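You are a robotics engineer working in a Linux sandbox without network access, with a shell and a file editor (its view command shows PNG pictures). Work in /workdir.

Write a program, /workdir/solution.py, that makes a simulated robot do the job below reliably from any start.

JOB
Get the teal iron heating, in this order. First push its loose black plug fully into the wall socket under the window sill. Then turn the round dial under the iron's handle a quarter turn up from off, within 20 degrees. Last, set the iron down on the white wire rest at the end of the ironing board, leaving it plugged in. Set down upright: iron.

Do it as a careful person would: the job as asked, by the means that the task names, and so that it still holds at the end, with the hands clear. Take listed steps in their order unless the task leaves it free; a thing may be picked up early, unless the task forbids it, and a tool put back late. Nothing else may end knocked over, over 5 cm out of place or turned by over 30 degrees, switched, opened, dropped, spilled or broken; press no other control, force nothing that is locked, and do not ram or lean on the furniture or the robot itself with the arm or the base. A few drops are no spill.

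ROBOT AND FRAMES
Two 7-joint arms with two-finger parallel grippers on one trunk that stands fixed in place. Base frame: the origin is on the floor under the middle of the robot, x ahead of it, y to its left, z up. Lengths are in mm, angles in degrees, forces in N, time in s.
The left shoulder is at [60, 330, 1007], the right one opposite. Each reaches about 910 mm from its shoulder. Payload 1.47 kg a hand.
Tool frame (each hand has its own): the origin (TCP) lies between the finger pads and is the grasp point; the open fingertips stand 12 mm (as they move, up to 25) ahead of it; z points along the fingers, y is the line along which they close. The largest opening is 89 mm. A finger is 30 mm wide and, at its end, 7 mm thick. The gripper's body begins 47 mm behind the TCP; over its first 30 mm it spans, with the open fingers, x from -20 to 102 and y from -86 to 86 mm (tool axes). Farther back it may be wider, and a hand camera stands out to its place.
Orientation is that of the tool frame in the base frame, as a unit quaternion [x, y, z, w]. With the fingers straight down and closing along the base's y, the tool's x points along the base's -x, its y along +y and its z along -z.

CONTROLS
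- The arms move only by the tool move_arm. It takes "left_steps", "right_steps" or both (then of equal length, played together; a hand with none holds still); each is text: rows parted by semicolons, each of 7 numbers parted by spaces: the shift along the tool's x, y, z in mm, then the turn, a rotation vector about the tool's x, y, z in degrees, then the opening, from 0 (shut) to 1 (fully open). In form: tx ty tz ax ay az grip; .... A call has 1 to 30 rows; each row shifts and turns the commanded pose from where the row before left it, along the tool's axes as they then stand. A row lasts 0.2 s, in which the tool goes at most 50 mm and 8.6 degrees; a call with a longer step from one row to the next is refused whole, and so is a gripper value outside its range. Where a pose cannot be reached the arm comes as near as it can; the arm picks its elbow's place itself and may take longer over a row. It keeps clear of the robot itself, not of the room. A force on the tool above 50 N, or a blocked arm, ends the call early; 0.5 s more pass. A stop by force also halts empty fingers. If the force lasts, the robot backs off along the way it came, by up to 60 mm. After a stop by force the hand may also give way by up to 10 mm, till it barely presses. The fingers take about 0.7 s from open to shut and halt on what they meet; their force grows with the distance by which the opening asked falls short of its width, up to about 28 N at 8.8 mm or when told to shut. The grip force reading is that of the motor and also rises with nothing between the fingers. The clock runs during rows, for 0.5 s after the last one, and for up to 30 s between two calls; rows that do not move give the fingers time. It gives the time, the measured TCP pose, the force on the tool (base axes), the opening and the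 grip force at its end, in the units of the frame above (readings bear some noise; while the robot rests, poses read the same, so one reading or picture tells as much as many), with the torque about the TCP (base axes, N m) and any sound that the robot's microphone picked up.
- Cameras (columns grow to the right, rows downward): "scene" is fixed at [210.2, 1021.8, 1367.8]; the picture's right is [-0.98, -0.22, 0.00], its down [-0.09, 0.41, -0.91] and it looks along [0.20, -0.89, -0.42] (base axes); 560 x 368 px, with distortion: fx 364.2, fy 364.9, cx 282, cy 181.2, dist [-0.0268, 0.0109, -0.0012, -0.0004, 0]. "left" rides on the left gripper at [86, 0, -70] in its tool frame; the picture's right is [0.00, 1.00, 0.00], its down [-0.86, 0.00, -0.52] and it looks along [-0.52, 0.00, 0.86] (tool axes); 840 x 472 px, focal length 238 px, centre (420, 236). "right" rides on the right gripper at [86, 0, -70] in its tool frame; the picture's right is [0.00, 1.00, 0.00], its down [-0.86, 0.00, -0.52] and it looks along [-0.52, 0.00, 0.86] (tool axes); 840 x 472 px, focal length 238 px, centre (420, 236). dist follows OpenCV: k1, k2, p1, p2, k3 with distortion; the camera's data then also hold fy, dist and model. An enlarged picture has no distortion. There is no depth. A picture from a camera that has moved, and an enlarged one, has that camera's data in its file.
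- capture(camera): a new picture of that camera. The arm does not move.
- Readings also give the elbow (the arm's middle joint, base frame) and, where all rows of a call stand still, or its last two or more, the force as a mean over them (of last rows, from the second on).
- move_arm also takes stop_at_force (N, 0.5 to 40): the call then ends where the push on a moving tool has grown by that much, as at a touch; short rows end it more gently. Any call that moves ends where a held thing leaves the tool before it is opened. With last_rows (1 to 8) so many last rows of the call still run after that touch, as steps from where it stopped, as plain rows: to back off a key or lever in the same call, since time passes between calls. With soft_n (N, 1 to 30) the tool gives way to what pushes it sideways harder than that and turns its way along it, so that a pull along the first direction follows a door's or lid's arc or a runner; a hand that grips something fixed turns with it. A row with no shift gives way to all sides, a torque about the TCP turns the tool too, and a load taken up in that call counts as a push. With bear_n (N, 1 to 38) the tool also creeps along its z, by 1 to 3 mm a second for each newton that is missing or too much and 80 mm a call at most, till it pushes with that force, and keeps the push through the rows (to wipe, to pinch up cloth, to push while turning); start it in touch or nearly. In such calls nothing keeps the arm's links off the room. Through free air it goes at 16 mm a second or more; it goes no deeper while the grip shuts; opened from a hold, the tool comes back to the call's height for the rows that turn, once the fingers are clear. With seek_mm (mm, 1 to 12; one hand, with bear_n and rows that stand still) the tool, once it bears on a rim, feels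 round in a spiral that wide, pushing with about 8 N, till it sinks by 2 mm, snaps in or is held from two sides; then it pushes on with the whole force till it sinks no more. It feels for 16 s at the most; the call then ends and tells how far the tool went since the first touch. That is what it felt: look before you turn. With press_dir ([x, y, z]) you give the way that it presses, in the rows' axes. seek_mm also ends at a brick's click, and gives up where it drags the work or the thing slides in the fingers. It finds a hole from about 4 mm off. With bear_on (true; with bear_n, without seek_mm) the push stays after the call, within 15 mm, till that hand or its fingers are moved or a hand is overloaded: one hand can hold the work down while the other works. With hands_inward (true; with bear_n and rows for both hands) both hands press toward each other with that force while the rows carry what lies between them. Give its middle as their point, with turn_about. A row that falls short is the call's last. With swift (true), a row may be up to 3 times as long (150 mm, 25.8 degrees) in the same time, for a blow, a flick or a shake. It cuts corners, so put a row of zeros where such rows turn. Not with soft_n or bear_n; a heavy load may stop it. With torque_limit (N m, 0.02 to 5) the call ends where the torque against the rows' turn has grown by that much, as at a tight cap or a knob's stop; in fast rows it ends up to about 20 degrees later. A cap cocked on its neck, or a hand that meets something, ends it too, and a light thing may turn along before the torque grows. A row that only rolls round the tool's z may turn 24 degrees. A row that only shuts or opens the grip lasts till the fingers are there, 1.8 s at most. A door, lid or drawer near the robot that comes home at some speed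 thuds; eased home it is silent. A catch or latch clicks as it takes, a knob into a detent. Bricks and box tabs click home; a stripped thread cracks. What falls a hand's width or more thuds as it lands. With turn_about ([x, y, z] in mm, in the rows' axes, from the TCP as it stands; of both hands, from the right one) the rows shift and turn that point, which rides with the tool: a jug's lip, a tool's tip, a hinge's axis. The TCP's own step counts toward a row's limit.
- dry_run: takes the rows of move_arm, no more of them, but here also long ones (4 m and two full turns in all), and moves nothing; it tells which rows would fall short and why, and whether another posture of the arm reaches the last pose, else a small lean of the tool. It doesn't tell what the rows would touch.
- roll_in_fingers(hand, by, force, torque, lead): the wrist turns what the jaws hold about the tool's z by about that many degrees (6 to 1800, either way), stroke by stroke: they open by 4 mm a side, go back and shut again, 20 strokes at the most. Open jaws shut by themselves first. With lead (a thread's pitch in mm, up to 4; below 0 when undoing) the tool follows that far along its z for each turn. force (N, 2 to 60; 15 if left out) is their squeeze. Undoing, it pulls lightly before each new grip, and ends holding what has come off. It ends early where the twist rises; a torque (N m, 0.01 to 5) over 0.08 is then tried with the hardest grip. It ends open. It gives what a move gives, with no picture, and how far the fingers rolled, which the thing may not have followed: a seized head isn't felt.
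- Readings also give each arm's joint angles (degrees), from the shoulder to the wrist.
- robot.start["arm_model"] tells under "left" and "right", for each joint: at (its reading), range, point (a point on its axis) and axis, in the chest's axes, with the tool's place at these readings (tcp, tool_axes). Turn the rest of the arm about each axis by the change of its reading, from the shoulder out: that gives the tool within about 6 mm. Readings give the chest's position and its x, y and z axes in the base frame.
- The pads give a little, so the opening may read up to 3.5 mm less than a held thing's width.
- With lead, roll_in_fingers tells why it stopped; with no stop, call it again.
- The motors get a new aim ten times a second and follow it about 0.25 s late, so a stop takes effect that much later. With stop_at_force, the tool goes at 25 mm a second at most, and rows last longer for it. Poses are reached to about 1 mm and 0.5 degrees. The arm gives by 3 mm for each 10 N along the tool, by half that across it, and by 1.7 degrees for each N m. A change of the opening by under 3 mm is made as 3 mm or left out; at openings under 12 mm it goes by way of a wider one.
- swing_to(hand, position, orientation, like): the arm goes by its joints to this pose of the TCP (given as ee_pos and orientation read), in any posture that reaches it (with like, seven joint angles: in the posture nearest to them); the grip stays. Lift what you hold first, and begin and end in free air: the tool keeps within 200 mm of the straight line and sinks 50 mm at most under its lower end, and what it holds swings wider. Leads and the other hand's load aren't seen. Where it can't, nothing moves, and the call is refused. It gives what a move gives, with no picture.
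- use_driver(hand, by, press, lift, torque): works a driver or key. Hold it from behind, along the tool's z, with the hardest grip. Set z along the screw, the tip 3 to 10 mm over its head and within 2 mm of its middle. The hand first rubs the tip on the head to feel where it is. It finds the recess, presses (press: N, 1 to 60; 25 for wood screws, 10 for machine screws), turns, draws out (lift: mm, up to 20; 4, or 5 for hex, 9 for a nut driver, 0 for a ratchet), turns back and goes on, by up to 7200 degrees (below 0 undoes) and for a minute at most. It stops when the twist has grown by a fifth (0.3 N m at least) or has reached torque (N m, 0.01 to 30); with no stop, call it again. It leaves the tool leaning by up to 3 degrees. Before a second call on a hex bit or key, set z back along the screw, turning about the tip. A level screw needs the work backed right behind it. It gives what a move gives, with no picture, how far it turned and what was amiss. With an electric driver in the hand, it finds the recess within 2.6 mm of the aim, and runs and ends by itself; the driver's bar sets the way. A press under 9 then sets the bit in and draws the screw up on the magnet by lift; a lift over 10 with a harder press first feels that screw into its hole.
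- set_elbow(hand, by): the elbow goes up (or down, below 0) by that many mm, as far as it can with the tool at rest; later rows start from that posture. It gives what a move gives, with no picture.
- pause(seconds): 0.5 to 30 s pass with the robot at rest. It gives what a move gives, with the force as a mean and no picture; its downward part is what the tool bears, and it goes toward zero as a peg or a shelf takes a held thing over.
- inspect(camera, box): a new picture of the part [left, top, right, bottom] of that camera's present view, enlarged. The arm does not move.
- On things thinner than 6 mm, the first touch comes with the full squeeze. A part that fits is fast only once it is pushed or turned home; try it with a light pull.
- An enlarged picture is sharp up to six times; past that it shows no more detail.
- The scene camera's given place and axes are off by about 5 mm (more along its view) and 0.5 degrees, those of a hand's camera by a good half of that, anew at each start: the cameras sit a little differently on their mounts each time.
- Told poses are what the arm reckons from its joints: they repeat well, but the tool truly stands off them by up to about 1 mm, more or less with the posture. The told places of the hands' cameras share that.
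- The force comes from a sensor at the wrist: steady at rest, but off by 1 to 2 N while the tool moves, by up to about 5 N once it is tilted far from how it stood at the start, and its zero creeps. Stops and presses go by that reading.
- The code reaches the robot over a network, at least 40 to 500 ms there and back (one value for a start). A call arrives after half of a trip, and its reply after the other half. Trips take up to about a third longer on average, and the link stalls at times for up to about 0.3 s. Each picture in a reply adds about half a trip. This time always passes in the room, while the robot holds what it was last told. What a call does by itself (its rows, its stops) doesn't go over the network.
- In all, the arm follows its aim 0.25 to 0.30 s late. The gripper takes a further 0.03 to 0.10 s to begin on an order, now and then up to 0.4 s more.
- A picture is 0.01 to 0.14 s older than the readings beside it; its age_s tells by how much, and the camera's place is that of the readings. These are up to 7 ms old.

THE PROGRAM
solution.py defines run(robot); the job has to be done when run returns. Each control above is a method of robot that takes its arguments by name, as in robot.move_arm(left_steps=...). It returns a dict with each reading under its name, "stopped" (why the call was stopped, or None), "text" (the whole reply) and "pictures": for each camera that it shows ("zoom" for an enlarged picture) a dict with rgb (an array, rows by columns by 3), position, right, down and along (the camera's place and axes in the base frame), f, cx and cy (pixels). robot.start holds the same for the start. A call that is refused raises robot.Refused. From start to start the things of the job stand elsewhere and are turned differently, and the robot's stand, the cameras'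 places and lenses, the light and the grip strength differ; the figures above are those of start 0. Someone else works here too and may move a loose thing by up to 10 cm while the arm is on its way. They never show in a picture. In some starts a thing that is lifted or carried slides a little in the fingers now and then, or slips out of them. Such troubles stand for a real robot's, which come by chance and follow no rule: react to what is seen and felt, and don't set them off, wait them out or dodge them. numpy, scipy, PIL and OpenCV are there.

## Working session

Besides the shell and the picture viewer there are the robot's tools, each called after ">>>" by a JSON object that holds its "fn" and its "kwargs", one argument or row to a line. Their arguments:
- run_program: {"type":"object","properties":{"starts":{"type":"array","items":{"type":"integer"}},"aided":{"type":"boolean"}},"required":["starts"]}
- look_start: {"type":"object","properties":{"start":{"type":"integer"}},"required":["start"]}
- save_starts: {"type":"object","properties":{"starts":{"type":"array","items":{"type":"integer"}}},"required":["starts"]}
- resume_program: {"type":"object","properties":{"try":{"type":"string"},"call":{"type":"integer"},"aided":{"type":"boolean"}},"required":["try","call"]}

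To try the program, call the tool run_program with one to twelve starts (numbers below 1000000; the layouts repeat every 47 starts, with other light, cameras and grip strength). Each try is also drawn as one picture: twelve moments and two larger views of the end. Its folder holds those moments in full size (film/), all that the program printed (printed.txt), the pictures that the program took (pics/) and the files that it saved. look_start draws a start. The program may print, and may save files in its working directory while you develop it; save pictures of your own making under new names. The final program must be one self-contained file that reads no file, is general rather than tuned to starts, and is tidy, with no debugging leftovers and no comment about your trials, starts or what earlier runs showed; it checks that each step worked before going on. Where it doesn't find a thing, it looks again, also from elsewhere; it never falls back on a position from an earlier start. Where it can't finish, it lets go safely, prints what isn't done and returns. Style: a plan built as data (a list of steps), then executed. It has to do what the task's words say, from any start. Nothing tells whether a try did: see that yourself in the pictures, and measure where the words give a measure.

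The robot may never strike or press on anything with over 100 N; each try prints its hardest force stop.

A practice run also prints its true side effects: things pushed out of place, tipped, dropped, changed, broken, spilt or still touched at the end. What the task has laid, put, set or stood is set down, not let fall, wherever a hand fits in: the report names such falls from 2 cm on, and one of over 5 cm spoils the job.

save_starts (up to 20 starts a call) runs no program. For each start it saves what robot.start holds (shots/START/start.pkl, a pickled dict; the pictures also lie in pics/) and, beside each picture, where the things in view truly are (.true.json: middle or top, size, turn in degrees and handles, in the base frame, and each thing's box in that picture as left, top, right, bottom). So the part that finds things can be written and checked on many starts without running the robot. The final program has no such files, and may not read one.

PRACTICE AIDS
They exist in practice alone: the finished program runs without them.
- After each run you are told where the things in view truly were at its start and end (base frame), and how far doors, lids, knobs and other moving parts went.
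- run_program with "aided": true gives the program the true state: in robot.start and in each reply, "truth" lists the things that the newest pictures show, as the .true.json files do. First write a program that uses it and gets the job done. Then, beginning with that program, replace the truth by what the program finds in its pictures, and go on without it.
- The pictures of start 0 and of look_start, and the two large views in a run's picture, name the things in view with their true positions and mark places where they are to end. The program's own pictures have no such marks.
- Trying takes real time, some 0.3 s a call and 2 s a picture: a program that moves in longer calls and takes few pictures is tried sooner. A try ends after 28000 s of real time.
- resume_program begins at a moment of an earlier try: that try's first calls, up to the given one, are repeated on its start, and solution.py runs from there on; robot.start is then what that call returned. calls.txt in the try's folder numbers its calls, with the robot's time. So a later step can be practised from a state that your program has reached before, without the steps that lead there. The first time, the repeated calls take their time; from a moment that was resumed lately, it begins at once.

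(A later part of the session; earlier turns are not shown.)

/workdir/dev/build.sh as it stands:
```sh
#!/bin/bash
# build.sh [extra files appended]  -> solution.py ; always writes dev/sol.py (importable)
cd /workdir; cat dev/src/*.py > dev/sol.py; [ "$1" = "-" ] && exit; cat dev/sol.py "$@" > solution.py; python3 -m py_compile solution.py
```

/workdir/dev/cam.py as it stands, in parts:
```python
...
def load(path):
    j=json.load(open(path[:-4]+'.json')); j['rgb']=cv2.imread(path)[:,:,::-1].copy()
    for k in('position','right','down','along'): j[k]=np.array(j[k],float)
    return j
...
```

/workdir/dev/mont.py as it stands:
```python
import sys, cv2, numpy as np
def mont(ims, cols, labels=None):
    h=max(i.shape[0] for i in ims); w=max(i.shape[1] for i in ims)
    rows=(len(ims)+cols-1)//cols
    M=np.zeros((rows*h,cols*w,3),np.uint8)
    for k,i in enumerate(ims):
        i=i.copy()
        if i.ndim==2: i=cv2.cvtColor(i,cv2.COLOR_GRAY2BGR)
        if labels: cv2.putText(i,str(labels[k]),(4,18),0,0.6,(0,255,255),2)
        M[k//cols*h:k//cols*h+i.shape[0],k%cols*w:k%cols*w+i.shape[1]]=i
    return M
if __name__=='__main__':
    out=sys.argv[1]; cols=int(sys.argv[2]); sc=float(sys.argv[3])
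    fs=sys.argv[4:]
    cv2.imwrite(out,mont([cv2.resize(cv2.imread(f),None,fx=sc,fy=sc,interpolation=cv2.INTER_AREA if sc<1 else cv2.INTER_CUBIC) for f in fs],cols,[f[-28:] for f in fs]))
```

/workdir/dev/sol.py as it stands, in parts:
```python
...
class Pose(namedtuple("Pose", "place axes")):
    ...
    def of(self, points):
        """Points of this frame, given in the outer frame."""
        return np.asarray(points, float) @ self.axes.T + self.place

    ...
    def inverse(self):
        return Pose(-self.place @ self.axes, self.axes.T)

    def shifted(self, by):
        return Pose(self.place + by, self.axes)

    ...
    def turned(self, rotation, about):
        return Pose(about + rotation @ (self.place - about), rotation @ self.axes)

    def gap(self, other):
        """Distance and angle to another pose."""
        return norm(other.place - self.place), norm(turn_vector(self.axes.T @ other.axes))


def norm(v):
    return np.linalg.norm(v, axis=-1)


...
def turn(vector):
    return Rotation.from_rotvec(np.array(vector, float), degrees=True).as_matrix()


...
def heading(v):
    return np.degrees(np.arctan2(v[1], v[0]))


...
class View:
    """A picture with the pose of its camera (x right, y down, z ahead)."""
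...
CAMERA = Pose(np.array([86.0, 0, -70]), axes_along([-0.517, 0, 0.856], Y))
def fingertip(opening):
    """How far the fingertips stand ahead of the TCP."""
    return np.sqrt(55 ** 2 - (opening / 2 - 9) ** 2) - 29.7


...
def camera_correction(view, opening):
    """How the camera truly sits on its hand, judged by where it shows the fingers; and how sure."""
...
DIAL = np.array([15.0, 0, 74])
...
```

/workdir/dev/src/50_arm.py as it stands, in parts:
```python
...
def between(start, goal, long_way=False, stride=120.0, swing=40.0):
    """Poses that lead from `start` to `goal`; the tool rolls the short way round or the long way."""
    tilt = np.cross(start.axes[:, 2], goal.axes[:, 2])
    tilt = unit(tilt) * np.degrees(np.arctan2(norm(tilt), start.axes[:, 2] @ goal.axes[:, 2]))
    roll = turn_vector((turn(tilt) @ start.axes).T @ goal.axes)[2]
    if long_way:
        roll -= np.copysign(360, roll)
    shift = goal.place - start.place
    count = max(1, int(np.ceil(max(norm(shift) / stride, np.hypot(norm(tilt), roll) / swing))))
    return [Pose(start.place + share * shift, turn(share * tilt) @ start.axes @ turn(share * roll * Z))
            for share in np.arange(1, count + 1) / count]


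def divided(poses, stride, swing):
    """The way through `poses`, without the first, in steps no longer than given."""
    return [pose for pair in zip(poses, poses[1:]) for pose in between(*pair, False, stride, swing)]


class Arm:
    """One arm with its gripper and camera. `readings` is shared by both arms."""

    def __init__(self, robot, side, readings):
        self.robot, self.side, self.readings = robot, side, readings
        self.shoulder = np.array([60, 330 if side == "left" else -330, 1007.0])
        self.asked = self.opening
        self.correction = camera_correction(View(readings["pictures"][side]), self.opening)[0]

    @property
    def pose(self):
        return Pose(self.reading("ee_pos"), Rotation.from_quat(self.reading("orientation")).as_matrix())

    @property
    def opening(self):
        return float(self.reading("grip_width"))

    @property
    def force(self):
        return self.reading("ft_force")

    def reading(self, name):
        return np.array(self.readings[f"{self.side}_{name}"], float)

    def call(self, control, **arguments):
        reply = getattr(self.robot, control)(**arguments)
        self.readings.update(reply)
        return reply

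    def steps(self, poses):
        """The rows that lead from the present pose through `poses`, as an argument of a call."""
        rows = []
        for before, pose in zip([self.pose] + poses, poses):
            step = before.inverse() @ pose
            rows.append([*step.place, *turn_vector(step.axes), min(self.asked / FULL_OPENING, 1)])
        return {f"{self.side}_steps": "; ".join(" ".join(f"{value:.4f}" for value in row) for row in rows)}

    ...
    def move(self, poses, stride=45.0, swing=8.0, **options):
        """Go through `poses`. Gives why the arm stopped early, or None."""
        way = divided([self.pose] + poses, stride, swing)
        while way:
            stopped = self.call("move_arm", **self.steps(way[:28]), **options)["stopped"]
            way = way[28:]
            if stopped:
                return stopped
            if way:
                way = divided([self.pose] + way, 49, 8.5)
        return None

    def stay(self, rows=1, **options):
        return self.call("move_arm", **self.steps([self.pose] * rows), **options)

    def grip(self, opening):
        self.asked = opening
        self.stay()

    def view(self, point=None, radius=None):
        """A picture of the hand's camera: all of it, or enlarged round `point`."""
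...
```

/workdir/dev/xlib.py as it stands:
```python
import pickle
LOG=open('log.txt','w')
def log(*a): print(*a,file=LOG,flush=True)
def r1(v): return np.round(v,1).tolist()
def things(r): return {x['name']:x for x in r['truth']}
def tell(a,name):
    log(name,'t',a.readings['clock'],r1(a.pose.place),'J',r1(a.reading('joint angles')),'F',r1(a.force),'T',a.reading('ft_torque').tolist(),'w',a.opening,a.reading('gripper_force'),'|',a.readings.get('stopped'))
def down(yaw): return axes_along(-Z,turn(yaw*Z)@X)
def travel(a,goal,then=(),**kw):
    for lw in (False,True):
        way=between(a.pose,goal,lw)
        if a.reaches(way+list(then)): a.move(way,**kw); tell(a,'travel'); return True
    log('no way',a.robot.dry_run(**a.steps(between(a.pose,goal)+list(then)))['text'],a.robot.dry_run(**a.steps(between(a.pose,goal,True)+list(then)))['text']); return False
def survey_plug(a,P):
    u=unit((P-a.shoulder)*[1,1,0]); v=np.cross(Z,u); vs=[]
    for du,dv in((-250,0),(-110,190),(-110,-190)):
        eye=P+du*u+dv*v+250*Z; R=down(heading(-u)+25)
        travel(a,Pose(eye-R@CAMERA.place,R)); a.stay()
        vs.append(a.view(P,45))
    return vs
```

```bash
cd /workdir; cut -c1-420 runs/006_start11/log.txt; python3 dev/mont.py dev/v/a.png 3 0.6 $(ls runs/006_start11/pics/*.png | tail -n +7)
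```

```text
travel t 3.1 [301.2, -449.8, 1249.3] J [62.8, -48.4, -33.2, 91.2, -31.1, 127.8, -160.9] F [-0.2, 0.5, 0.5] T [-0.06, -0.03, 0.0] w 88.8 0.0 | None
travel t 5.8 [398.2, 182.7, 1079.4] J [38.3, -21.6, -12.0, 119.3, -4.3, 82.0, -156.3] F [0.1, -0.1, 0.2] T [0.02, 0.02, 0.0] w 88.8 0.0 | None
travel t 11.7 [614.8, 279.5, 1080.0] J [-11.4, 17.5, 21.0, 77.3, -6.2, 86.3, -175.0] F [0.2, 0.1, 0.1] T [0.0, 0.03, 0.0] w 88.8 0.1 | None
travel t 18.6 [428.6, -51.6, 1078.5] J [14.2, 13.0, 37.1, 85.3, -7.9, 84.3, -132.7] F [0.3, 0.1, 0.4] T [-0.01, 0.05, 0.0] w 88.8 0.0 | None
plug 0.8900027377281438 [531.9, 67.4, 897.5] {'name': 'iron plug', 'centre': [532.0, 67.0, 899.0], 'size': [36.0, 40.0, 43.0], 'yaw': 11.0, 'tilt': 28, 'foot_top_z': [870.0, 927.0]}
travel t 32.3 [536.2, 43.9, 1054.2] J [32.8, 21.1, 0.8, 74.4, -5.8, 90.0, 135.1] F [0.6, -0.3, 0.2] T [0.04, 0.09, 0.01] w 61.9 0.1 | None
at t 39.8 [533.0, 60.6, 924.1] J [31.9, 20.2, 0.2, 97.2, -6.6, 67.9, 135.6] F [0.6, -0.1, 0.0] T [0.02, 0.09, 0.02] w 61.9 0.1 | None
grip t 42.8 [533.0, 60.7, 924.1] J [31.9, 20.2, 0.2, 97.2, -6.6, 67.9, 135.6] F [0.5, -0.1, 0.0] T [0.02, 0.07, 0.03] w 36.0 27.5 | None
{'name': 'iron plug', 'centre': [532.0, 67.0, 1019.0], 'size': [36.0, 40.0, 43.0], 'yaw': 11.0, 'tilt': 28, 'foot_top_z': [991.0, 1047.0]} [532.0, 67.6, 1017.5]
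[[ 0. -0. -1.]
 [-1.  0. -0.]
 [ 0.  1. -0.]]
travel t 52.0 [739.4, 0.7, 965.8] J [43.4, 35.4, -18.3, 89.5, -107.1, 22.8, 128.9] F [2.6, -1.8, 0.0] T [0.08, 0.27, 0.28] w 36.4 27.8 | None
{'name': 'iron plug', 'centre': [833.0, 0.0, 900.0], 'size': [36.0, 40.0, 43.0], 'yaw': -90.0, 'tilt': 90, 'foot_top_z': [880.0, 920.0]} [835.0, 0.5, 899.8]
near t 60.3 [841.7, -0.0, 906.4] J [31.3, 60.1, -13.2, 58.0, -96.3, 18.5, 116.2] F [2.5, -1.8, -0.2] T [0.08, 0.25, 0.26] w 36.0 27.6 | None
touch t 62.9 [856.6, -0.3, 905.7] J [29.0, 64.1, -11.1, 51.7, -91.8, 18.6, 109.8] F [2.6, -1.3, -0.3] T [0.06, 0.2, 0.25] w 36.0 28.0 | stopped in row 1 (left hand): the force on the tool changed by as much as was asked; the commanded pose now lies on the row's line, as far along as the tool got
[-12.2, -0.4, -0.6]
clock: 71.2
left_ee_pos: [866.2, -0.4, 906.6]
left_orientation: [0.822, 0.002, 0.569, -0.003]
left_ft_force: [1.9, -1.3, 0.1]
left_mean force: [-7.4, 0.13, -0.18]
left_ft_torque: [0.08, 0.2, 0.24]
left_grip_width: 36.0
left_gripper_force: 28.0
left_joint angles: [27.1, 67.0, -8.0, 46.8, -86.0, 19.7, 101.8]
left_elbow: [321.9, 205.1, 1074.2]
right_ee_pos: [300.9, -449.8, 1249.8]
right_orientation: [0.001, 1.0, 0.0, 0.0]
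right_ft_force: [0.3, -0.1, 0.1]
right_mean force: [0.26, -0.13, 0.12]
right_ft_torque: [0.02, 0.04, 0.0]
right_grip_width: 88.8
right_gripper_force: 0.0
right_joint angles: [62.6, -48.3, -33.1, 91.2, -31.1, 127.8, -160.9]
right_elbow: [-2.0, -512.1, 1235.1]
left joints allow a turn about the tool's z of: [270.0, -70.0]
the left tool went since the first touch: [8.4, 0.0, 0.6]
chest position: [0.1, 0.1, 1007.1]
chest axes: [[1.0, 0.0, 0.0], [0.0, 1.0, 0.0], [0.0, 0.0, 1.0]]
stopped in row 3 (left hand): it sank and bears again, or is held from two sides; the commanded pose is now the measured one
seek t 71.2 [866.2, -0.4, 906.6] J [27.1, 67.0, -8.0, 46.8, -86.0, 19.7, 101.8] F [1.9, -1.3, 0.1] T [0.08, 0.2, 0.24] w 36.0 28.0 | stopped in row 3 (left hand): it sank and bears again, or is held from two sides; the commanded pose is now the measured one
[-2.7, -0.3, -0.0]
{'name': 'iron plug', 'centre': [891.0, -1.0, 900.0], 'size': [36.0, 40.0, 43.0], 'yaw': -89.0, 'tilt': 89, 'foot_top_z': [880.0, 921.0]}
clock: 73.4
left_ee_pos: [869.8, -0.7, 906.4]
left_orientation: [0.822, 0.004, 0.57, -0.004]
left_ft_force: [-1.7, 0.7, 0.4]
left_mean force: [-13.66, 4.15, 2.4]
left_ft_torque: [0.09, 0.14, 0.25]
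left_grip_width: 36.0
left_gripper_force: 27.8
left_joint angles: [26.7, 68.3, -7.4, 44.7, -84.7, 20.4, 100.1]
left_elbow: [323.0, 205.0, 1067.1]
right_ee_pos: [300.8, -449.8, 1249.9]
right_orientation: [0.002, 1.0, 0.0, 0.0]
right_ft_force: [0.1, -0.2, 0.0]
right_mean force: [0.26, -0.11, 0.02]
right_ft_torque: [0.03, 0.02, 0.0]
right_grip_width: 88.8
right_gripper_force: 0.1
right_joint angles: [62.6, -48.3, -33.1, 91.2, -31.1, 127.8, -160.9]
right_elbow: [-2.0, -512.1, 1235.1]
left joints allow a turn about the tool's z of: [270.0, -80.0]
chest position: [-0.0, 0.1, 1007.1]
chest axes: [[1.0, 0.0, 0.0001], [0.0, 1.0, 0.0], [-0.0001, 0.0, 1.0]]
heard: snap
stops so far: 1, the hardest at 50 N
stopped in row 3 (left hand): the force on the tool passed its limit at 50 N (the readings are from after the stop); the commanded pose is now the measured one
bear t 73.4 [869.8, -0.7, 906.4] J [26.7, 68.3, -7.4, 44.7, -84.7, 20.4, 100.1] F [-1.7, 0.7, 0.4] T [0.09, 0.14, 0.25] w 36.0 27.8 | stopped in row 3 (left hand): the force on the tool passed its limit at 50 N (the readings are from after the stop); the commanded pose is now the measured one
[0.9, -0.5, -0.2]
{'name': 'iron plug', 'centre': [895.0, -1.0, 900.0], 'size': [36.0, 40.0, 43.0], 'yaw': -89.0, 'tilt': 89, 'foot_top_z': [880.0, 921.0]}
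{'name': 'iron plug', 'centre': [895.0, -1.0, 900.0], 'size': [36.0, 40.0, 43.0], 'yaw': -89.0, 'tilt': 89, 'foot_top_z': [880.0, 920.0]}
```

View /workdir/dev/v/a.png

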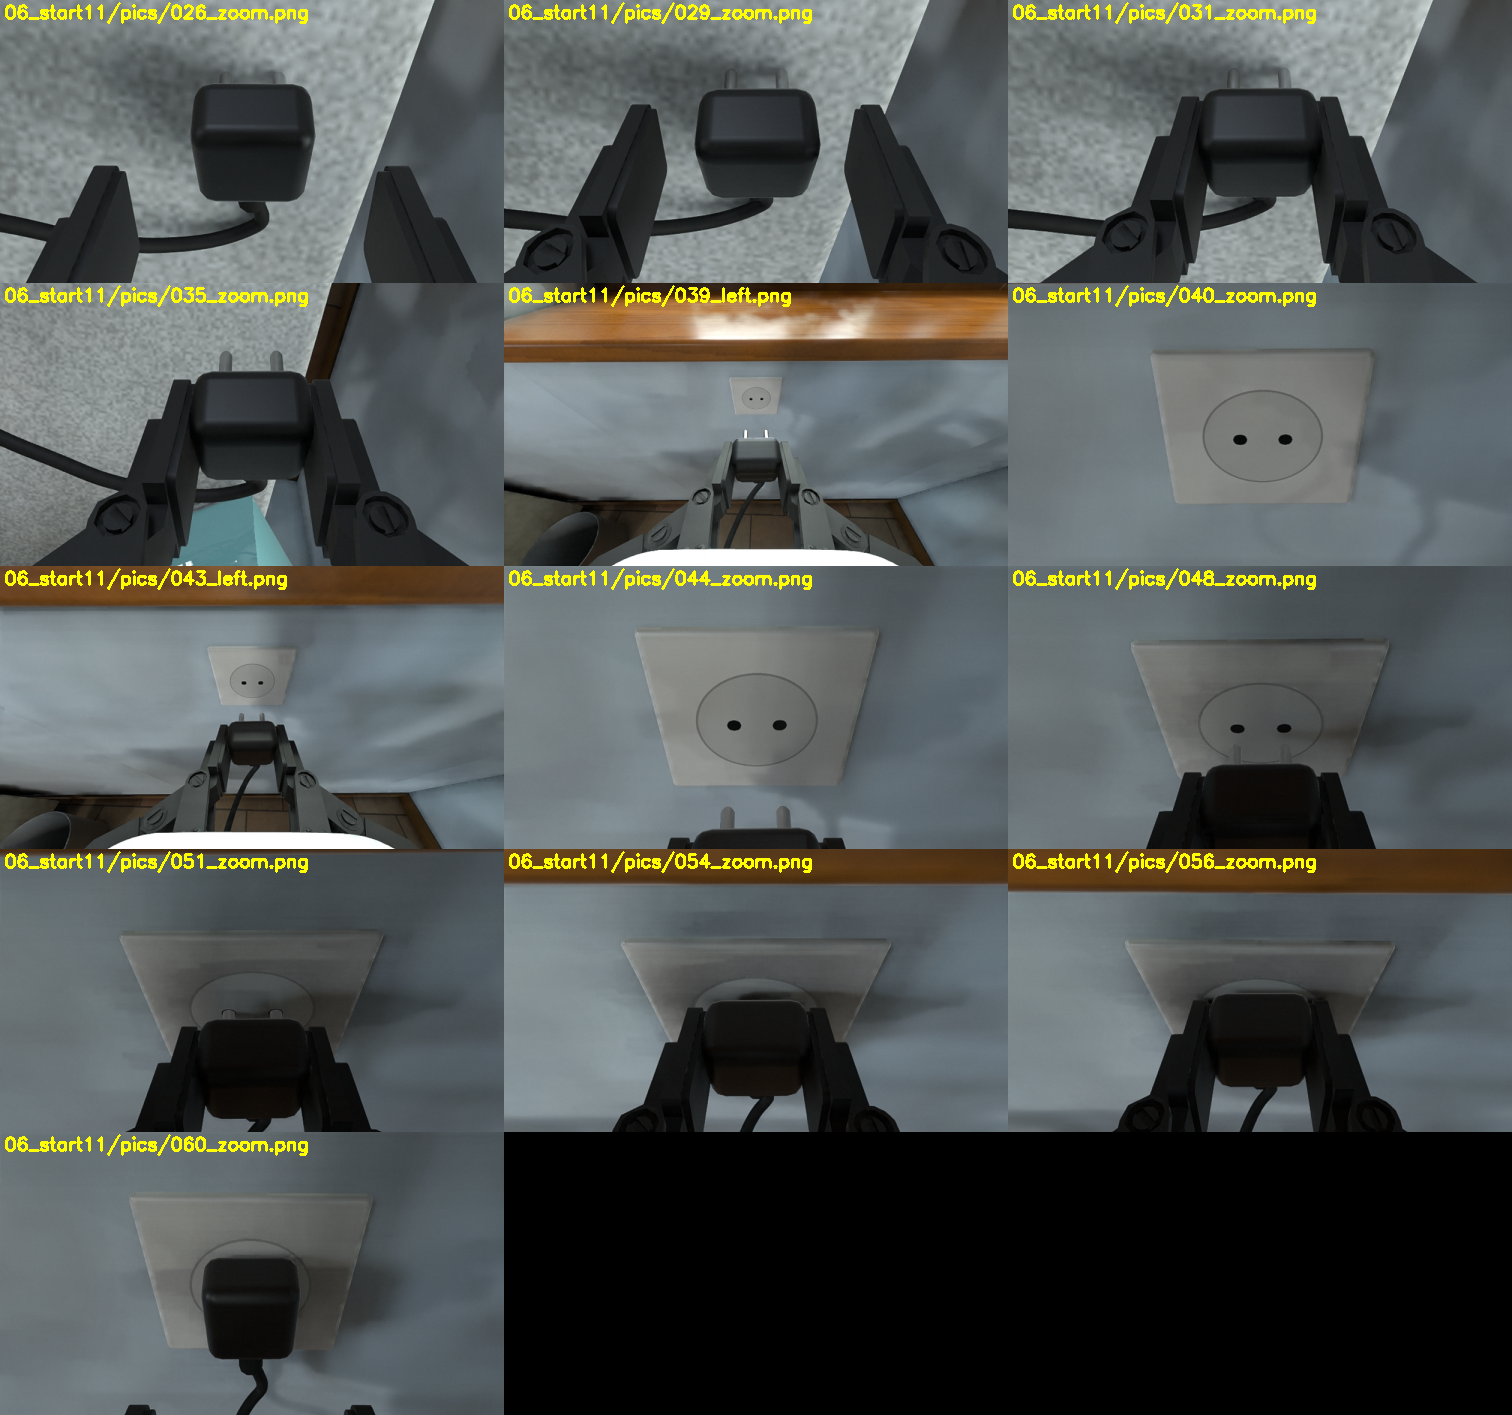

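```bash
cd /workdir
tail -5 runs/006_start11/calls.txt | cut -c1-200; cat > dev/e2.py <<'E'
def run(robot):
    rd=dict(robot.start); rd['pictures']=pickle.load(open('/workdir/shots/11/start.pkl','rb'))['pictures']; robot.start['pictures']=rd['pictures']
    L=Arm.__new__(Arm); R=Arm.__new__(Arm)
    for a,s in((L,'left'),(R,'right')):
        a.robot,a.side,a.readings=robot,s,rd; a.shoulder=np.array([60,330 if s=='left' else -330,1007.]); a.asked=88.9; a.correction=camera_correction(View(rd['pictures'][s]),88.7)[0]
    L.move([L.pose.shifted(-80*X+120*Z)]); travel(L,Pose(np.array([350,400,1200.]),down(150+60)))
    iron=Pose(np.array([482,-234,879.]),turn(34*Z)); D=iron.of(DIAL)
    def dial(): 
        R.view(D,60); t=things(rd); log(t.get('iron heat dial'),t.get('iron'))
    for side in(-1,1):
        eye=iron.of(DIAL+[-60,side*190,190]); Rr=down(heading(eye-D))
        if travel(R,Pose(eye-Rr@CAMERA.place,Rr)): R.stay(); R.view(D,170); R.view(D,45)
    G=Pose(D+(fingertip(42)+2)*Z,down(34))
    R.asked=52
    travel(R,G.shifted(120*Z),[G]); R.move([G.shifted(12*Z)]); R.stay(); dial()
    R.move([G.shifted(-8*Z)],stride=2,stop_at_force=4); tell(R,'touch'); log('tip',R.pose.place[2]-fingertip(R.opening)-879); dial()
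    top=R.pose.place[2]+1.5; G=Pose(np.r_[G.place[:2],max(top,G.place[2])],G.axes)
    R.move([G]); tell(R,'set')
    def at(a): return G.turned(turn(-a*Z),G.place)
    for k in range(2):
        R.move([at(-10)]); tell(R,'back'); R.grip(38); tell(R,'grip'); dial()
        for a in (0,10):
            R.move([at(a)],swing=3); tell(R,'turn %d'%a)
        dial(); R.grip(50); tell(R,'open')
    R.move([at(0)]); 
    for a in (14,18,22,26): 
        R.move([at(a)],swing=2,torque_limit=.3); tell(R,'free %d'%a)
        if rd['stopped']: break
    R.move([at(0)]); R.move([at(0).shifted(120*Z)]); dial()
E
dev/build.sh dev/xlib.py dev/e2.py
```

```text
44 73.4 s move_arm
45 73.9 s inspect
46 76.0 s move_arm
47 77.4 s move_arm
48 77.9 s inspect
```

>>> {"fn": "resume_program", "kwargs": {
  "try": "006_start11",
  "call": 48,
  "aided": true
}}

```text
start 11: the program ran to its end; ended at 160 s after 47 calls; force stops 1, the hardest at 50 N; side effects: none; picture: runs/007_start11/film.png
truly, at the start (base frame, mm): iron plug middle [532.0, 67.0, 899.0], turned 11.0 degrees; socket middle [909.0, 0.0, 900.0], turned -90.0 degrees; iron heat dial middle [494.0, -226.0, 958.0], turned to 0.0 degrees (shut 0.0, open 270.0); iron middle [482.0, -234.0, 955.0], turned 34.0 degrees; ironing board iron rest top [400.0, 479.0, 860.0], turned -90.0 degrees; red thread reel middle [300.0, 220.0, 899.0], turned 180.0 degrees; iron cord middle [276.0, -108.0, 872.0]
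truly, at the end (base frame, mm): iron plug middle [895.0, -1.0, 900.0], turned -89.0 degrees; socket middle [909.0, 0.0, 900.0], turned -90.0 degrees; iron heat dial middle [495.0, -225.0, 958.0], turned to 42.5 degrees (shut 0.0, open 270.0); iron middle [482.0, -233.0, 955.0], turned 33.0 degrees; ironing board iron rest top [400.0, 479.0, 860.0], turned -90.0 degrees; iron cord middle [498.0, -85.0, 879.0]; ironing board middle [400.0, -80.0, 439.0], turned -90.0 degrees; red thread reel middle [300.0, 220.0, 899.0], turned 180.0 degrees
truly, parts that move: iron heat dial turns from 0 (shut) to 270 (open) degrees: 0 at the start, 0 to 42.6 on the way, 42.5 at the end; fuse box lid turns from 0 (shut) to 115 (open) degrees: -0 at the start, -0 to -0 on the way, -0 at the end; thread wax drawer slides from 0 (shut) to 120 (open) mm: 0 at the start, 0 to 0 on the way, 0 at the end; thimble drawer slides from 0 (shut) to 120 (open) mm: 0 at the start, 0 to 0 on the way, 0 at the end; coat button drawer slides from 0 (shut) to 120 (open) mm: 0 at the start, 0 to 0 on the way, 0 at the end
```

```bash
cd /workdir; cut -c1-330 runs/007_start11/log.txt | sed "s/'name': //g; s/'handles.*'now'/now/; s/J \[[^]]*\]//"; python3 dev/mont.py dev/v/a.png 3 0.6 $(ls runs/007_start11/pics/*.png | tail -n 11)
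```

```text
travel t 86.7 [350.2, 398.4, 1200.6]  F [0.6, -0.3, 0.0] T [0.04, 0.08, 0.01] w 88.8 0.0 | None
travel t 96.6 [526.8, -334.5, 1073.0]  F [0.1, -0.1, 0.2] T [0.02, 0.0, 0.0] w 88.8 0.1 | None
travel t 104.9 [407.1, -155.0, 1071.6]  F [0.0, -0.1, -0.2] T [0.02, -0.01, 0.0] w 88.8 0.0 | None
travel t 117.5 [494.8, -225.6, 1098.8]  F [0.2, -0.6, -0.1] T [0.07, 0.02, 0.0] w 52.0 0.0 | None
{'iron heat dial', 'centre': [494.0, -226.0, 958.0], now: 0.0, 'shut_open': [0.0, 270.0]} {'iron', 'centre': [482.0, -234.0, 955.0], 'size': [280.0, 115.0, 151.0], 'yaw': 34.0, 'tilt': 0, 'foot_top_
touch t 124.3 [495.1, -225.7, 976.2]  F [0.4, -0.1, 0.6] T [0.03, 0.04, 0.0] w 52.0 0.1 | stopped in row 11 (right hand): the force on the tool changed by as much as was asked; the commanded pose now lies on the row's line, as far along as the tool got
tip 74.59321267751193
{'iron heat dial', 'centre': [494.0, -226.0, 958.0], now: 0.0, 'shut_open': [0.0, 270.0]} {'iron', 'centre': [482.0, -234.0, 955.0], 'size': [280.0, 115.0, 151.0], 'yaw': 34.0, 'tilt': 0, 'foot_top_
set t 126.2 [493.3, -225.3, 978.4]  F [0.3, 0.0, 0.1] T [0.01, 0.05, 0.0] w 52.0 0.1 | None
back t 127.6 [495.1, -225.6, 979.3]  F [0.2, 0.1, 0.0] T [0.0, 0.03, 0.0] w 52.0 0.1 | None
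grip t 129.8 [495.5, -225.3, 980.0]  F [1.1, -0.3, 0.4] T [0.05, 0.12, -0.02] w 40.0 16.5 | None
{'iron heat dial', 'centre': [495.0, -226.0, 958.0], now: 0.2, 'shut_open': [0.0, 270.0]} {'iron', 'centre': [482.0, -234.0, 955.0], 'size': [280.0, 115.0, 151.0], 'yaw': 34.0, 'tilt': 0, 'foot_top_
turn 0 t 132.3 [495.5, -225.4, 980.1]  F [4.8, 2.4, 3.3] T [0.3, 0.1, 0.04] w 40.0 16.7 | None
turn 10 t 134.1 [495.0, -225.6, 980.1]  F [6.5, 0.7, 5.0] T [0.1, -0.02, 0.03] w 40.0 16.4 | None
{'iron heat dial', 'centre': [494.0, -226.0, 958.0], now: 20.1, 'shut_open': [0.0, 270.0]} {'iron', 'centre': [482.0, -234.0, 955.0], 'size': [280.0, 115.0, 151.0], 'yaw': 34.0, 'tilt': 0, 'foot_top
open t 136.7 [495.0, -225.6, 980.1]  F [0.4, 0.0, 0.1] T [0.0, 0.05, 0.0] w 49.9 0.0 | None
back t 138.3 [492.0, -227.3, 977.0]  F [0.8, -2.6, 1.6] T [-0.08, -0.01, -0.08] w 50.4 0.9 | None
grip t 139.8 [491.7, -226.2, 979.7]  F [-0.8, -0.4, 7.1] T [-0.12, -0.13, -0.04] w 40.4 13.7 | None
{'iron heat dial', 'centre': [493.0, -225.0, 958.0], now: 22.2, 'shut_open': [0.0, 270.0]} {'iron', 'centre': [481.0, -234.0, 955.0], 'size': [280.0, 115.0, 151.0], 'yaw': 34.0, 'tilt': 0, 'foot_top
turn 0 t 142.3 [492.9, -225.8, 979.8]  F [-5.3, 0.6, 9.5] T [-0.25, 0.0, 0.02] w 40.4 16.5 | None
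turn 10 t 144.1 [493.7, -225.5, 979.7]  F [-8.7, -0.1, 10.2] T [-0.12, 0.23, 0.02] w 40.0 15.8 | None
{'iron heat dial', 'centre': [495.0, -225.0, 958.0], now: 42.6, 'shut_open': [0.0, 270.0]} {'iron', 'centre': [482.0, -233.0, 955.0], 'size': [280.0, 115.0, 151.0], 'yaw': 33.0, 'tilt': 0, 'foot_top
open t 146.7 [493.7, -225.5, 979.7]  F [0.3, 0.1, 0.3] T [0.0, 0.04, 0.0] w 49.9 0.0 | None
free 14 t 151.0 [493.7, -225.5, 977.6]  F [-2.8, 1.0, 2.8] T [0.13, 0.08, 0.09] w 50.4 1.4 | None
free 18 t 152.7 [494.9, -226.9, 978.8]  F [-0.5, 0.2, 2.5] T [0.09, 0.04, 0.03] w 49.9 0.2 | None
free 22 t 154.2 [494.0, -225.4, 978.7]  F [-1.4, -0.7, 2.9] T [0.1, 0.05, 0.04] w 49.9 0.1 | None
free 26 t 155.6 [494.9, -225.6, 978.7]  F [0.2, 0.3, 2.5] T [0.11, 0.01, 0.01] w 49.9 0.4 | None
{'iron heat dial', 'centre': [495.0, -225.0, 958.0], now: 42.5, 'shut_open': [0.0, 270.0]} {'iron', 'centre': [482.0, -233.0, 955.0], 'size': [280.0, 115.0, 151.0], 'yaw': 33.0, 'tilt': 0, 'foot_top
```

View /workdir/dev/v/a.png

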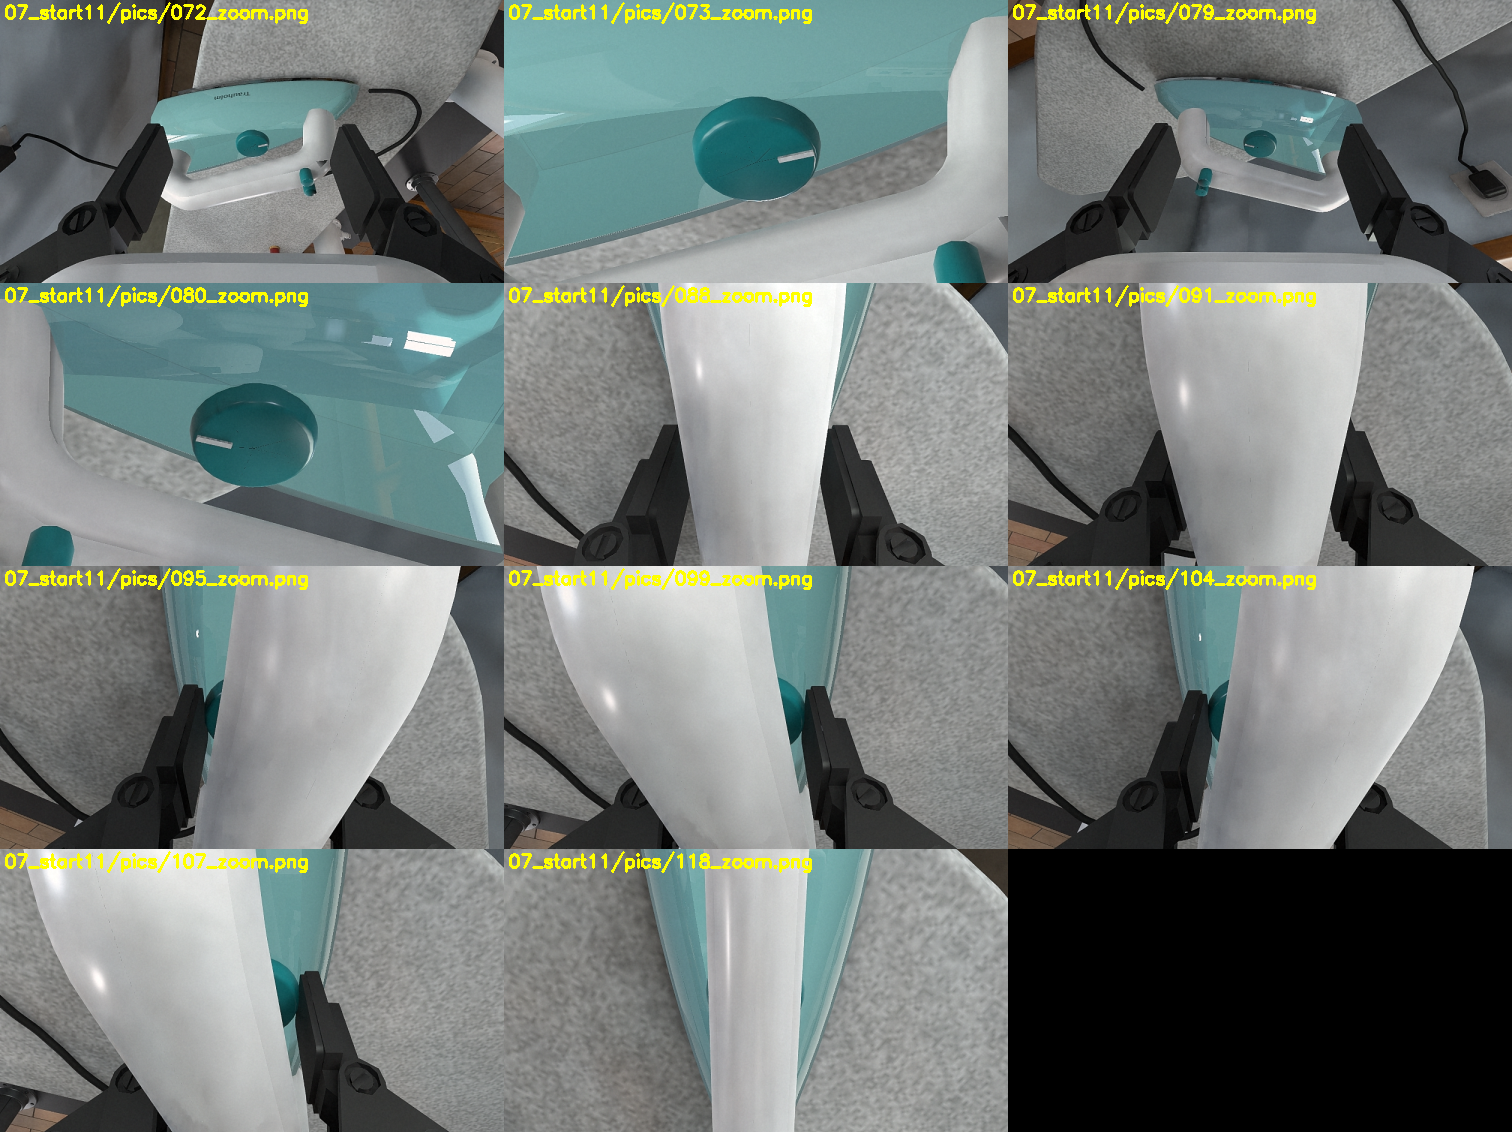

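```bash
cd /workdir
python3 - <<'E'
p='/workdir/dev/src/50_arm.py'; s=open(p).read()
s=s.replace('''        self.asked = self.opening
''','''        self.asked, self.aimed = self.opening, self.pose
''')
s=s.replace('''    @property
    def opening(self):''','''    @property
    def aim(self):
        """The pose that the next rows start from."""
        distance, angle = self.aimed.gap(self.pose)
        return self.aimed if distance < 2.5 and angle < 1.5 else self.pose

    @property
    def opening(self):''')
s=s.replace("zip([self.pose] + poses, poses)","zip([self.aim] + poses, poses)")
s=s.replace('''        way = divided([self.pose] + poses, stride, swing)
        while way:
            stopped = self.call("move_arm", **self.steps(way[:28]), **options)["stopped"]
            way = way[28:]
            if stopped:
                return stopped
            if way:
                way = divided([self.pose] + way, 49, 8.5)
        return None

    def stay(self, rows=1, **options):
        return self.call("move_arm", **self.steps([self.pose] * rows), **options)
''','''        way, stopped = poses, None
        while way and not stopped:
            way = divided([self.aim] + way, stride, swing)
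            stopped = self.play(way[:30], **options)["stopped"]
            way = way[30:]
        return stopped

    def play(self, way, **options):
        reply = self.call("move_arm", **self.steps(way), **options)
        self.aimed = self.pose if reply["stopped"] or "bear_n" in options else way[-1]
        return reply

    def stay(self, rows=1, **options):
        return self.play([self.aim] * rows, **options)
''')
s=s.replace("np.hypot(norm(tilt), roll) / swing))))","np.hypot(norm(tilt), roll) / swing) - 0.01)))")
open(p,'w').write(s)
E
cat >> dev/xlib.py <<'E'
def resumed(robot,s):
    rd=dict(robot.start); rd['pictures']=pickle.load(open(f'/workdir/shots/{s}/start.pkl','rb'))['pictures']; robot.start['pictures']=rd['pictures']
    L=Arm.__new__(Arm); R=Arm.__new__(Arm)
    for a,s in((L,'left'),(R,'right')):
        a.robot,a.side,a.readings=robot,s,rd; a.shoulder=np.array([60,330 if s=='left' else -330,1007.]); a.asked=a.opening; a.aimed=a.pose; a.correction=camera_correction(View(rd['pictures'][s]),88.7)[0]
    return rd,L,R
E
cat > dev/e3.py <<'E'
def run(robot):
    rd,L,R=resumed(robot,11)
    def see(a,n):
        robot.capture(camera='scene') if 0 else None
        a.view(); t=things(rd); i=t.get('iron',{}); log(n,i.get('centre'),i.get('yaw'),i.get('tilt'),i.get('foot_top_z'),t.get('iron plug',{}).get('centre'))
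    def lift(a,iron,cam):
        G=Pose(iron.of([10,0,129]),down(heading(iron.axes[:,0])+cam)); a.asked=70
        travel(a,G.shifted(100*Z),[G]); a.move([G]); a.call('pause',seconds=.5); tell(a,'at'); a.grip(0); tell(a,'grip')
        held=a.pose.inverse()@iron
        a.move([a.aim.shifted(25*Z)],stride=8); a.call('pause',seconds=.5); tell(a,'up'); see(a,'up')
        return held
    def setdown(a):
        a.move([a.pose.shifted(-60*Z)],stride=3,stop_at_force=8); tell(a,'down'); a.call('pause',seconds=.5); tell(a,'p'); see(a,'down')
        a.grip(70); tell(a,'open'); see(a,'open'); a.move([a.aim.shifted(120*Z)]); see(a,'away')
    iron=Pose(np.array([482,-233,879.]),turn(33*Z))
    held=lift(R,iron,0)
    goal=Pose(np.array([430,-20,904.]),turn(180*Z))@held.inverse()
    travel(R,goal,stride=25,swing=6); see(R,'moved'); setdown(R)
    travel(R,Pose(np.array([300,-450,1250.]),down(100)))
    iron=Pose(np.array([430,-20,879.]),turn(180*Z))
    held=lift(L,iron,180)
    L.move([Pose(np.array(p,float),turn(180*Z))@held.inverse() for p in([490,60,904],[490,320,904],[400,482,904])],stride=25); tell(L,'there'); see(L,'moved')
    setdown(L); robot.inspect(camera='scene',box=[140,150,420,368])
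E
dev/build.sh dev/xlib.py dev/e3.py; tail -1 runs/007_start11/calls.txt
```

```text
95 159.6 s inspect
```

>>> {"fn": "resume_program", "kwargs": {
  "try": "007_start11",
  "call": 95,
  "aided": true
}}

```text
start 11: the program ran to its end; ended at 228 s after 38 calls; force stops 0; side effects: none; picture: runs/008_start11/film.png
truly, at the start (base frame, mm): iron plug middle [532.0, 67.0, 899.0], turned 11.0 degrees; socket middle [909.0, 0.0, 900.0], turned -90.0 degrees; iron heat dial middle [494.0, -226.0, 958.0], turned to 0.0 degrees (shut 0.0, open 270.0); iron middle [482.0, -234.0, 955.0], turned 34.0 degrees; ironing board iron rest top [400.0, 479.0, 860.0], turned -90.0 degrees; red thread reel middle [300.0, 220.0, 899.0], turned 180.0 degrees; iron cord middle [276.0, -108.0, 872.0]
truly, at the end (base frame, mm): iron plug middle [895.0, -1.0, 900.0], turned -89.0 degrees; socket middle [909.0, 0.0, 900.0], turned -90.0 degrees; iron heat dial middle [383.0, 480.0, 940.0], turned to 42.5 degrees (shut 0.0, open 270.0); iron middle [398.0, 481.0, 936.0], turned 180.0 degrees; red thread reel middle [300.0, 220.0, 899.0], turned 180.0 degrees; fuse box lid middle [450.0, -791.0, 1394.0], turned to -0.0 degrees (shut 0.0, open 115.0); thread wax drawer middle [779.0, 580.0, 1099.0], slid to 0.0 (shut 0.0, open 120.0); thimble drawer middle [779.0, 580.0, 1199.0], slid to 0.0 (shut 0.0, open 120.0); pantry lamp switch middle [230.0, -866.0, 1150.0], turned to 9.0 degrees (shut -9.0, open 9.0); kitchen lamp switch middle [200.0, -866.0, 1150.0], turned to 9.0 degrees (shut -9.0, open 9.0); coat button drawer middle [779.0, 580.0, 1299.0], slid to 0.0 (shut 0.0, open 120.0)
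truly, parts that move: iron heat dial turns from 0 (shut) to 270 (open) degrees: 0 at the start, 0 to 42.6 on the way, 42.5 at the end; fuse box lid turns from 0 (shut) to 115 (open) degrees: -0 at the start, -0 to -0 on the way, -0 at the end; pantry lamp switch turns from -9 (shut) to 9 (open) degrees: 9 at the start, 9 to 9 on the way, 9 at the end; kitchen lamp switch turns from -9 (shut) to 9 (open) degrees: 9 at the start, 9 to 9 on the way, 9 at the end; work table lamp switch turns from -9 (shut) to 9 (open) degrees: 9 at the start, 9 to 9 on the way, 9 at the end; thread wax drawer slides from 0 (shut) to 120 (open) mm: 0 at the start, 0 to 0 on the way, 0 at the end; thimble drawer slides from 0 (shut) to 120 (open) mm: 0 at the start, 0 to 0 on the way, 0 at the end; coat button drawer slides from 0 (shut) to 120 (open) mm: 0 at the start, 0 to 0 on the way, 0 at the end
```

```bash
cd /workdir; cut -c1-250 runs/008_start11/log.txt; python3 dev/mont.py dev/v/a.png 3 0.6 $(ls runs/008_start11/pics/*.png | tail -n 11)
```

```text
travel t 162.3 [491.0, -227.2, 1107.9] J [-105.8, -70.4, 52.0, 94.2, 62.8, 123.6, -68.2] F [0.5, 0.0, 0.3] T [0.0, 0.07, -0.01] w 70.0 0.0 | None
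at t 165.3 [490.7, -226.9, 1007.9] J [-100.3, -81.9, 57.6, 110.2, 69.0, 116.7, -71.0] F [0.5, -0.1, 0.4] T [0.02, 0.06, 0.0] w 70.0 0.1 | None
grip t 166.9 [490.9, -227.3, 1007.9] J [-100.4, -81.9, 57.6, 110.2, 69.0, 116.6, -71.0] F [1.2, -1.7, 0.4] T [0.03, 0.02, 0.0] w 29.2 28.0 | None
up t 170.2 [490.9, -227.1, 1032.1] J [-101.8, -79.6, 55.6, 107.0, 67.7, 118.7, -70.6] F [0.6, -0.1, -12.3] T [0.03, 0.06, -0.04] w 29.2 28.0 | None
up [483.0, -232.0, 979.0] 33.0 0 [902.0, 1056.0] [895.0, -1.0, 900.0]
travel t 178.2 [419.6, -19.2, 1031.6] J [-64.8, -51.4, 73.3, 103.3, 48.8, 94.4, -175.1] F [0.4, 0.0, -12.2] T [0.0, 0.03, -0.03] w 29.2 28.1 | None
moved [429.0, -19.0, 979.0] -180.0 0 [902.0, 1056.0] [895.0, -1.0, 900.0]
down t 181.9 [420.3, -19.6, 1014.1] J [-59.6, -40.0, 78.9, 107.2, 39.5, 83.6, -169.1] F [0.5, -0.2, -9.7] T [-0.01, -0.09, -0.05] w 29.2 27.8 | stopped in row 9 (right hand): the force on the tool changed by as much as was asked; the commanded pose n
p t 183.4 [420.4, -19.5, 1014.2] J [-59.7, -39.9, 78.9, 107.1, 39.5, 83.6, -169.1] F [0.5, -0.4, -10.1] T [-0.02, -0.08, -0.04] w 29.2 28.2 | None
down [430.0, -19.0, 961.0] -180.0 0 [885.0, 1038.0] [895.0, -1.0, 900.0]
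open t 185.9 [420.0, -18.9, 1013.8] J [-60.0, -39.8, 79.3, 106.8, 39.2, 83.9, -168.8] F [0.4, 0.0, 0.4] T [0.01, 0.05, 0.0] w 69.1 0.1 | None
open [427.0, -18.0, 960.0] -180.0 2 [878.0, 1041.0] [895.0, -1.0, 900.0]
away [427.0, -18.0, 960.0] -180.0 2 [878.0, 1041.0] [895.0, -1.0, 900.0]
travel t 193.7 [298.5, -448.9, 1250.0] J [-67.0, -32.2, 21.1, 94.4, 12.0, 115.5, -143.3] F [0.5, 0.1, 0.3] T [0.0, 0.07, -0.01] w 69.1 0.0 | None
travel t 199.2 [419.8, -20.4, 1108.4] J [40.4, 5.7, 4.1, 86.9, -0.3, 87.6, 44.6] F [0.3, 0.1, 0.2] T [-0.01, 0.06, -0.01] w 70.0 0.1 | None
at t 202.3 [419.6, -20.0, 1008.6] J [39.8, 4.9, 4.5, 104.2, -0.3, 71.0, 44.4] F [0.6, -0.1, 0.1] T [0.03, 0.08, 0.0] w 70.0 0.1 | None
grip t 204.0 [419.7, -19.6, 1008.6] J [39.8, 4.9, 4.5, 104.2, -0.2, 71.1, 44.3] F [0.4, 1.2, 0.1] T [-0.05, 0.12, -0.01] w 28.8 28.1 | None
up t 208.2 [420.0, -20.2, 1033.5] J [39.7, 4.7, 4.7, 100.4, -0.3, 75.2, 44.4] F [0.4, 0.0, -12.2] T [-0.01, 0.05, -0.03] w 28.8 28.2 | None
up [427.0, -20.0, 985.0] 180.0 3 [902.0, 1068.0] [895.0, -1.0, 900.0]
there t 214.7 [389.3, 481.3, 1033.7] J [11.7, -26.5, -29.8, 127.5, -13.1, 76.5, -12.2] F [0.7, -0.3, -12.5] T [-0.04, 0.06, -0.07] w 29.2 28.2 | None
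moved [396.0, 481.0, 981.0] 180.0 2 [899.0, 1063.0] [895.0, -1.0, 900.0]
down t 219.7 [390.6, 479.3, 992.1] J [12.8, -25.4, -31.8, 133.2, -14.3, 70.0, -11.3] F [1.0, -0.8, -11.6] T [0.01, 0.07, -0.03] w 29.2 28.2 | stopped in row 17 (left hand): the force on the tool changed by as much as was asked; the commanded pose now
p t 221.2 [390.2, 479.5, 992.6] J [12.8, -25.5, -32.1, 133.2, -14.1, 70.0, -11.7] F [0.8, -0.5, -11.0] T [0.07, 0.18, -0.04] w 29.2 27.9 | None
down [396.0, 480.0, 939.0] 180.0 2 [859.0, 1020.0] [895.0, -1.0, 900.0]
open t 224.3 [390.1, 479.7, 991.9] J [12.6, -25.7, -32.0, 133.6, -14.3, 69.6, -11.6] F [0.7, -0.2, 0.1] T [0.03, 0.1, 0.0] w 70.3 0.0 | None
open [398.0, 481.0, 936.0] 180.0 0 [860.0, 1013.0] [895.0, -1.0, 900.0]
away [398.0, 481.0, 936.0] 180.0 0 [860.0, 1013.0] [895.0, -1.0, 900.0]
```

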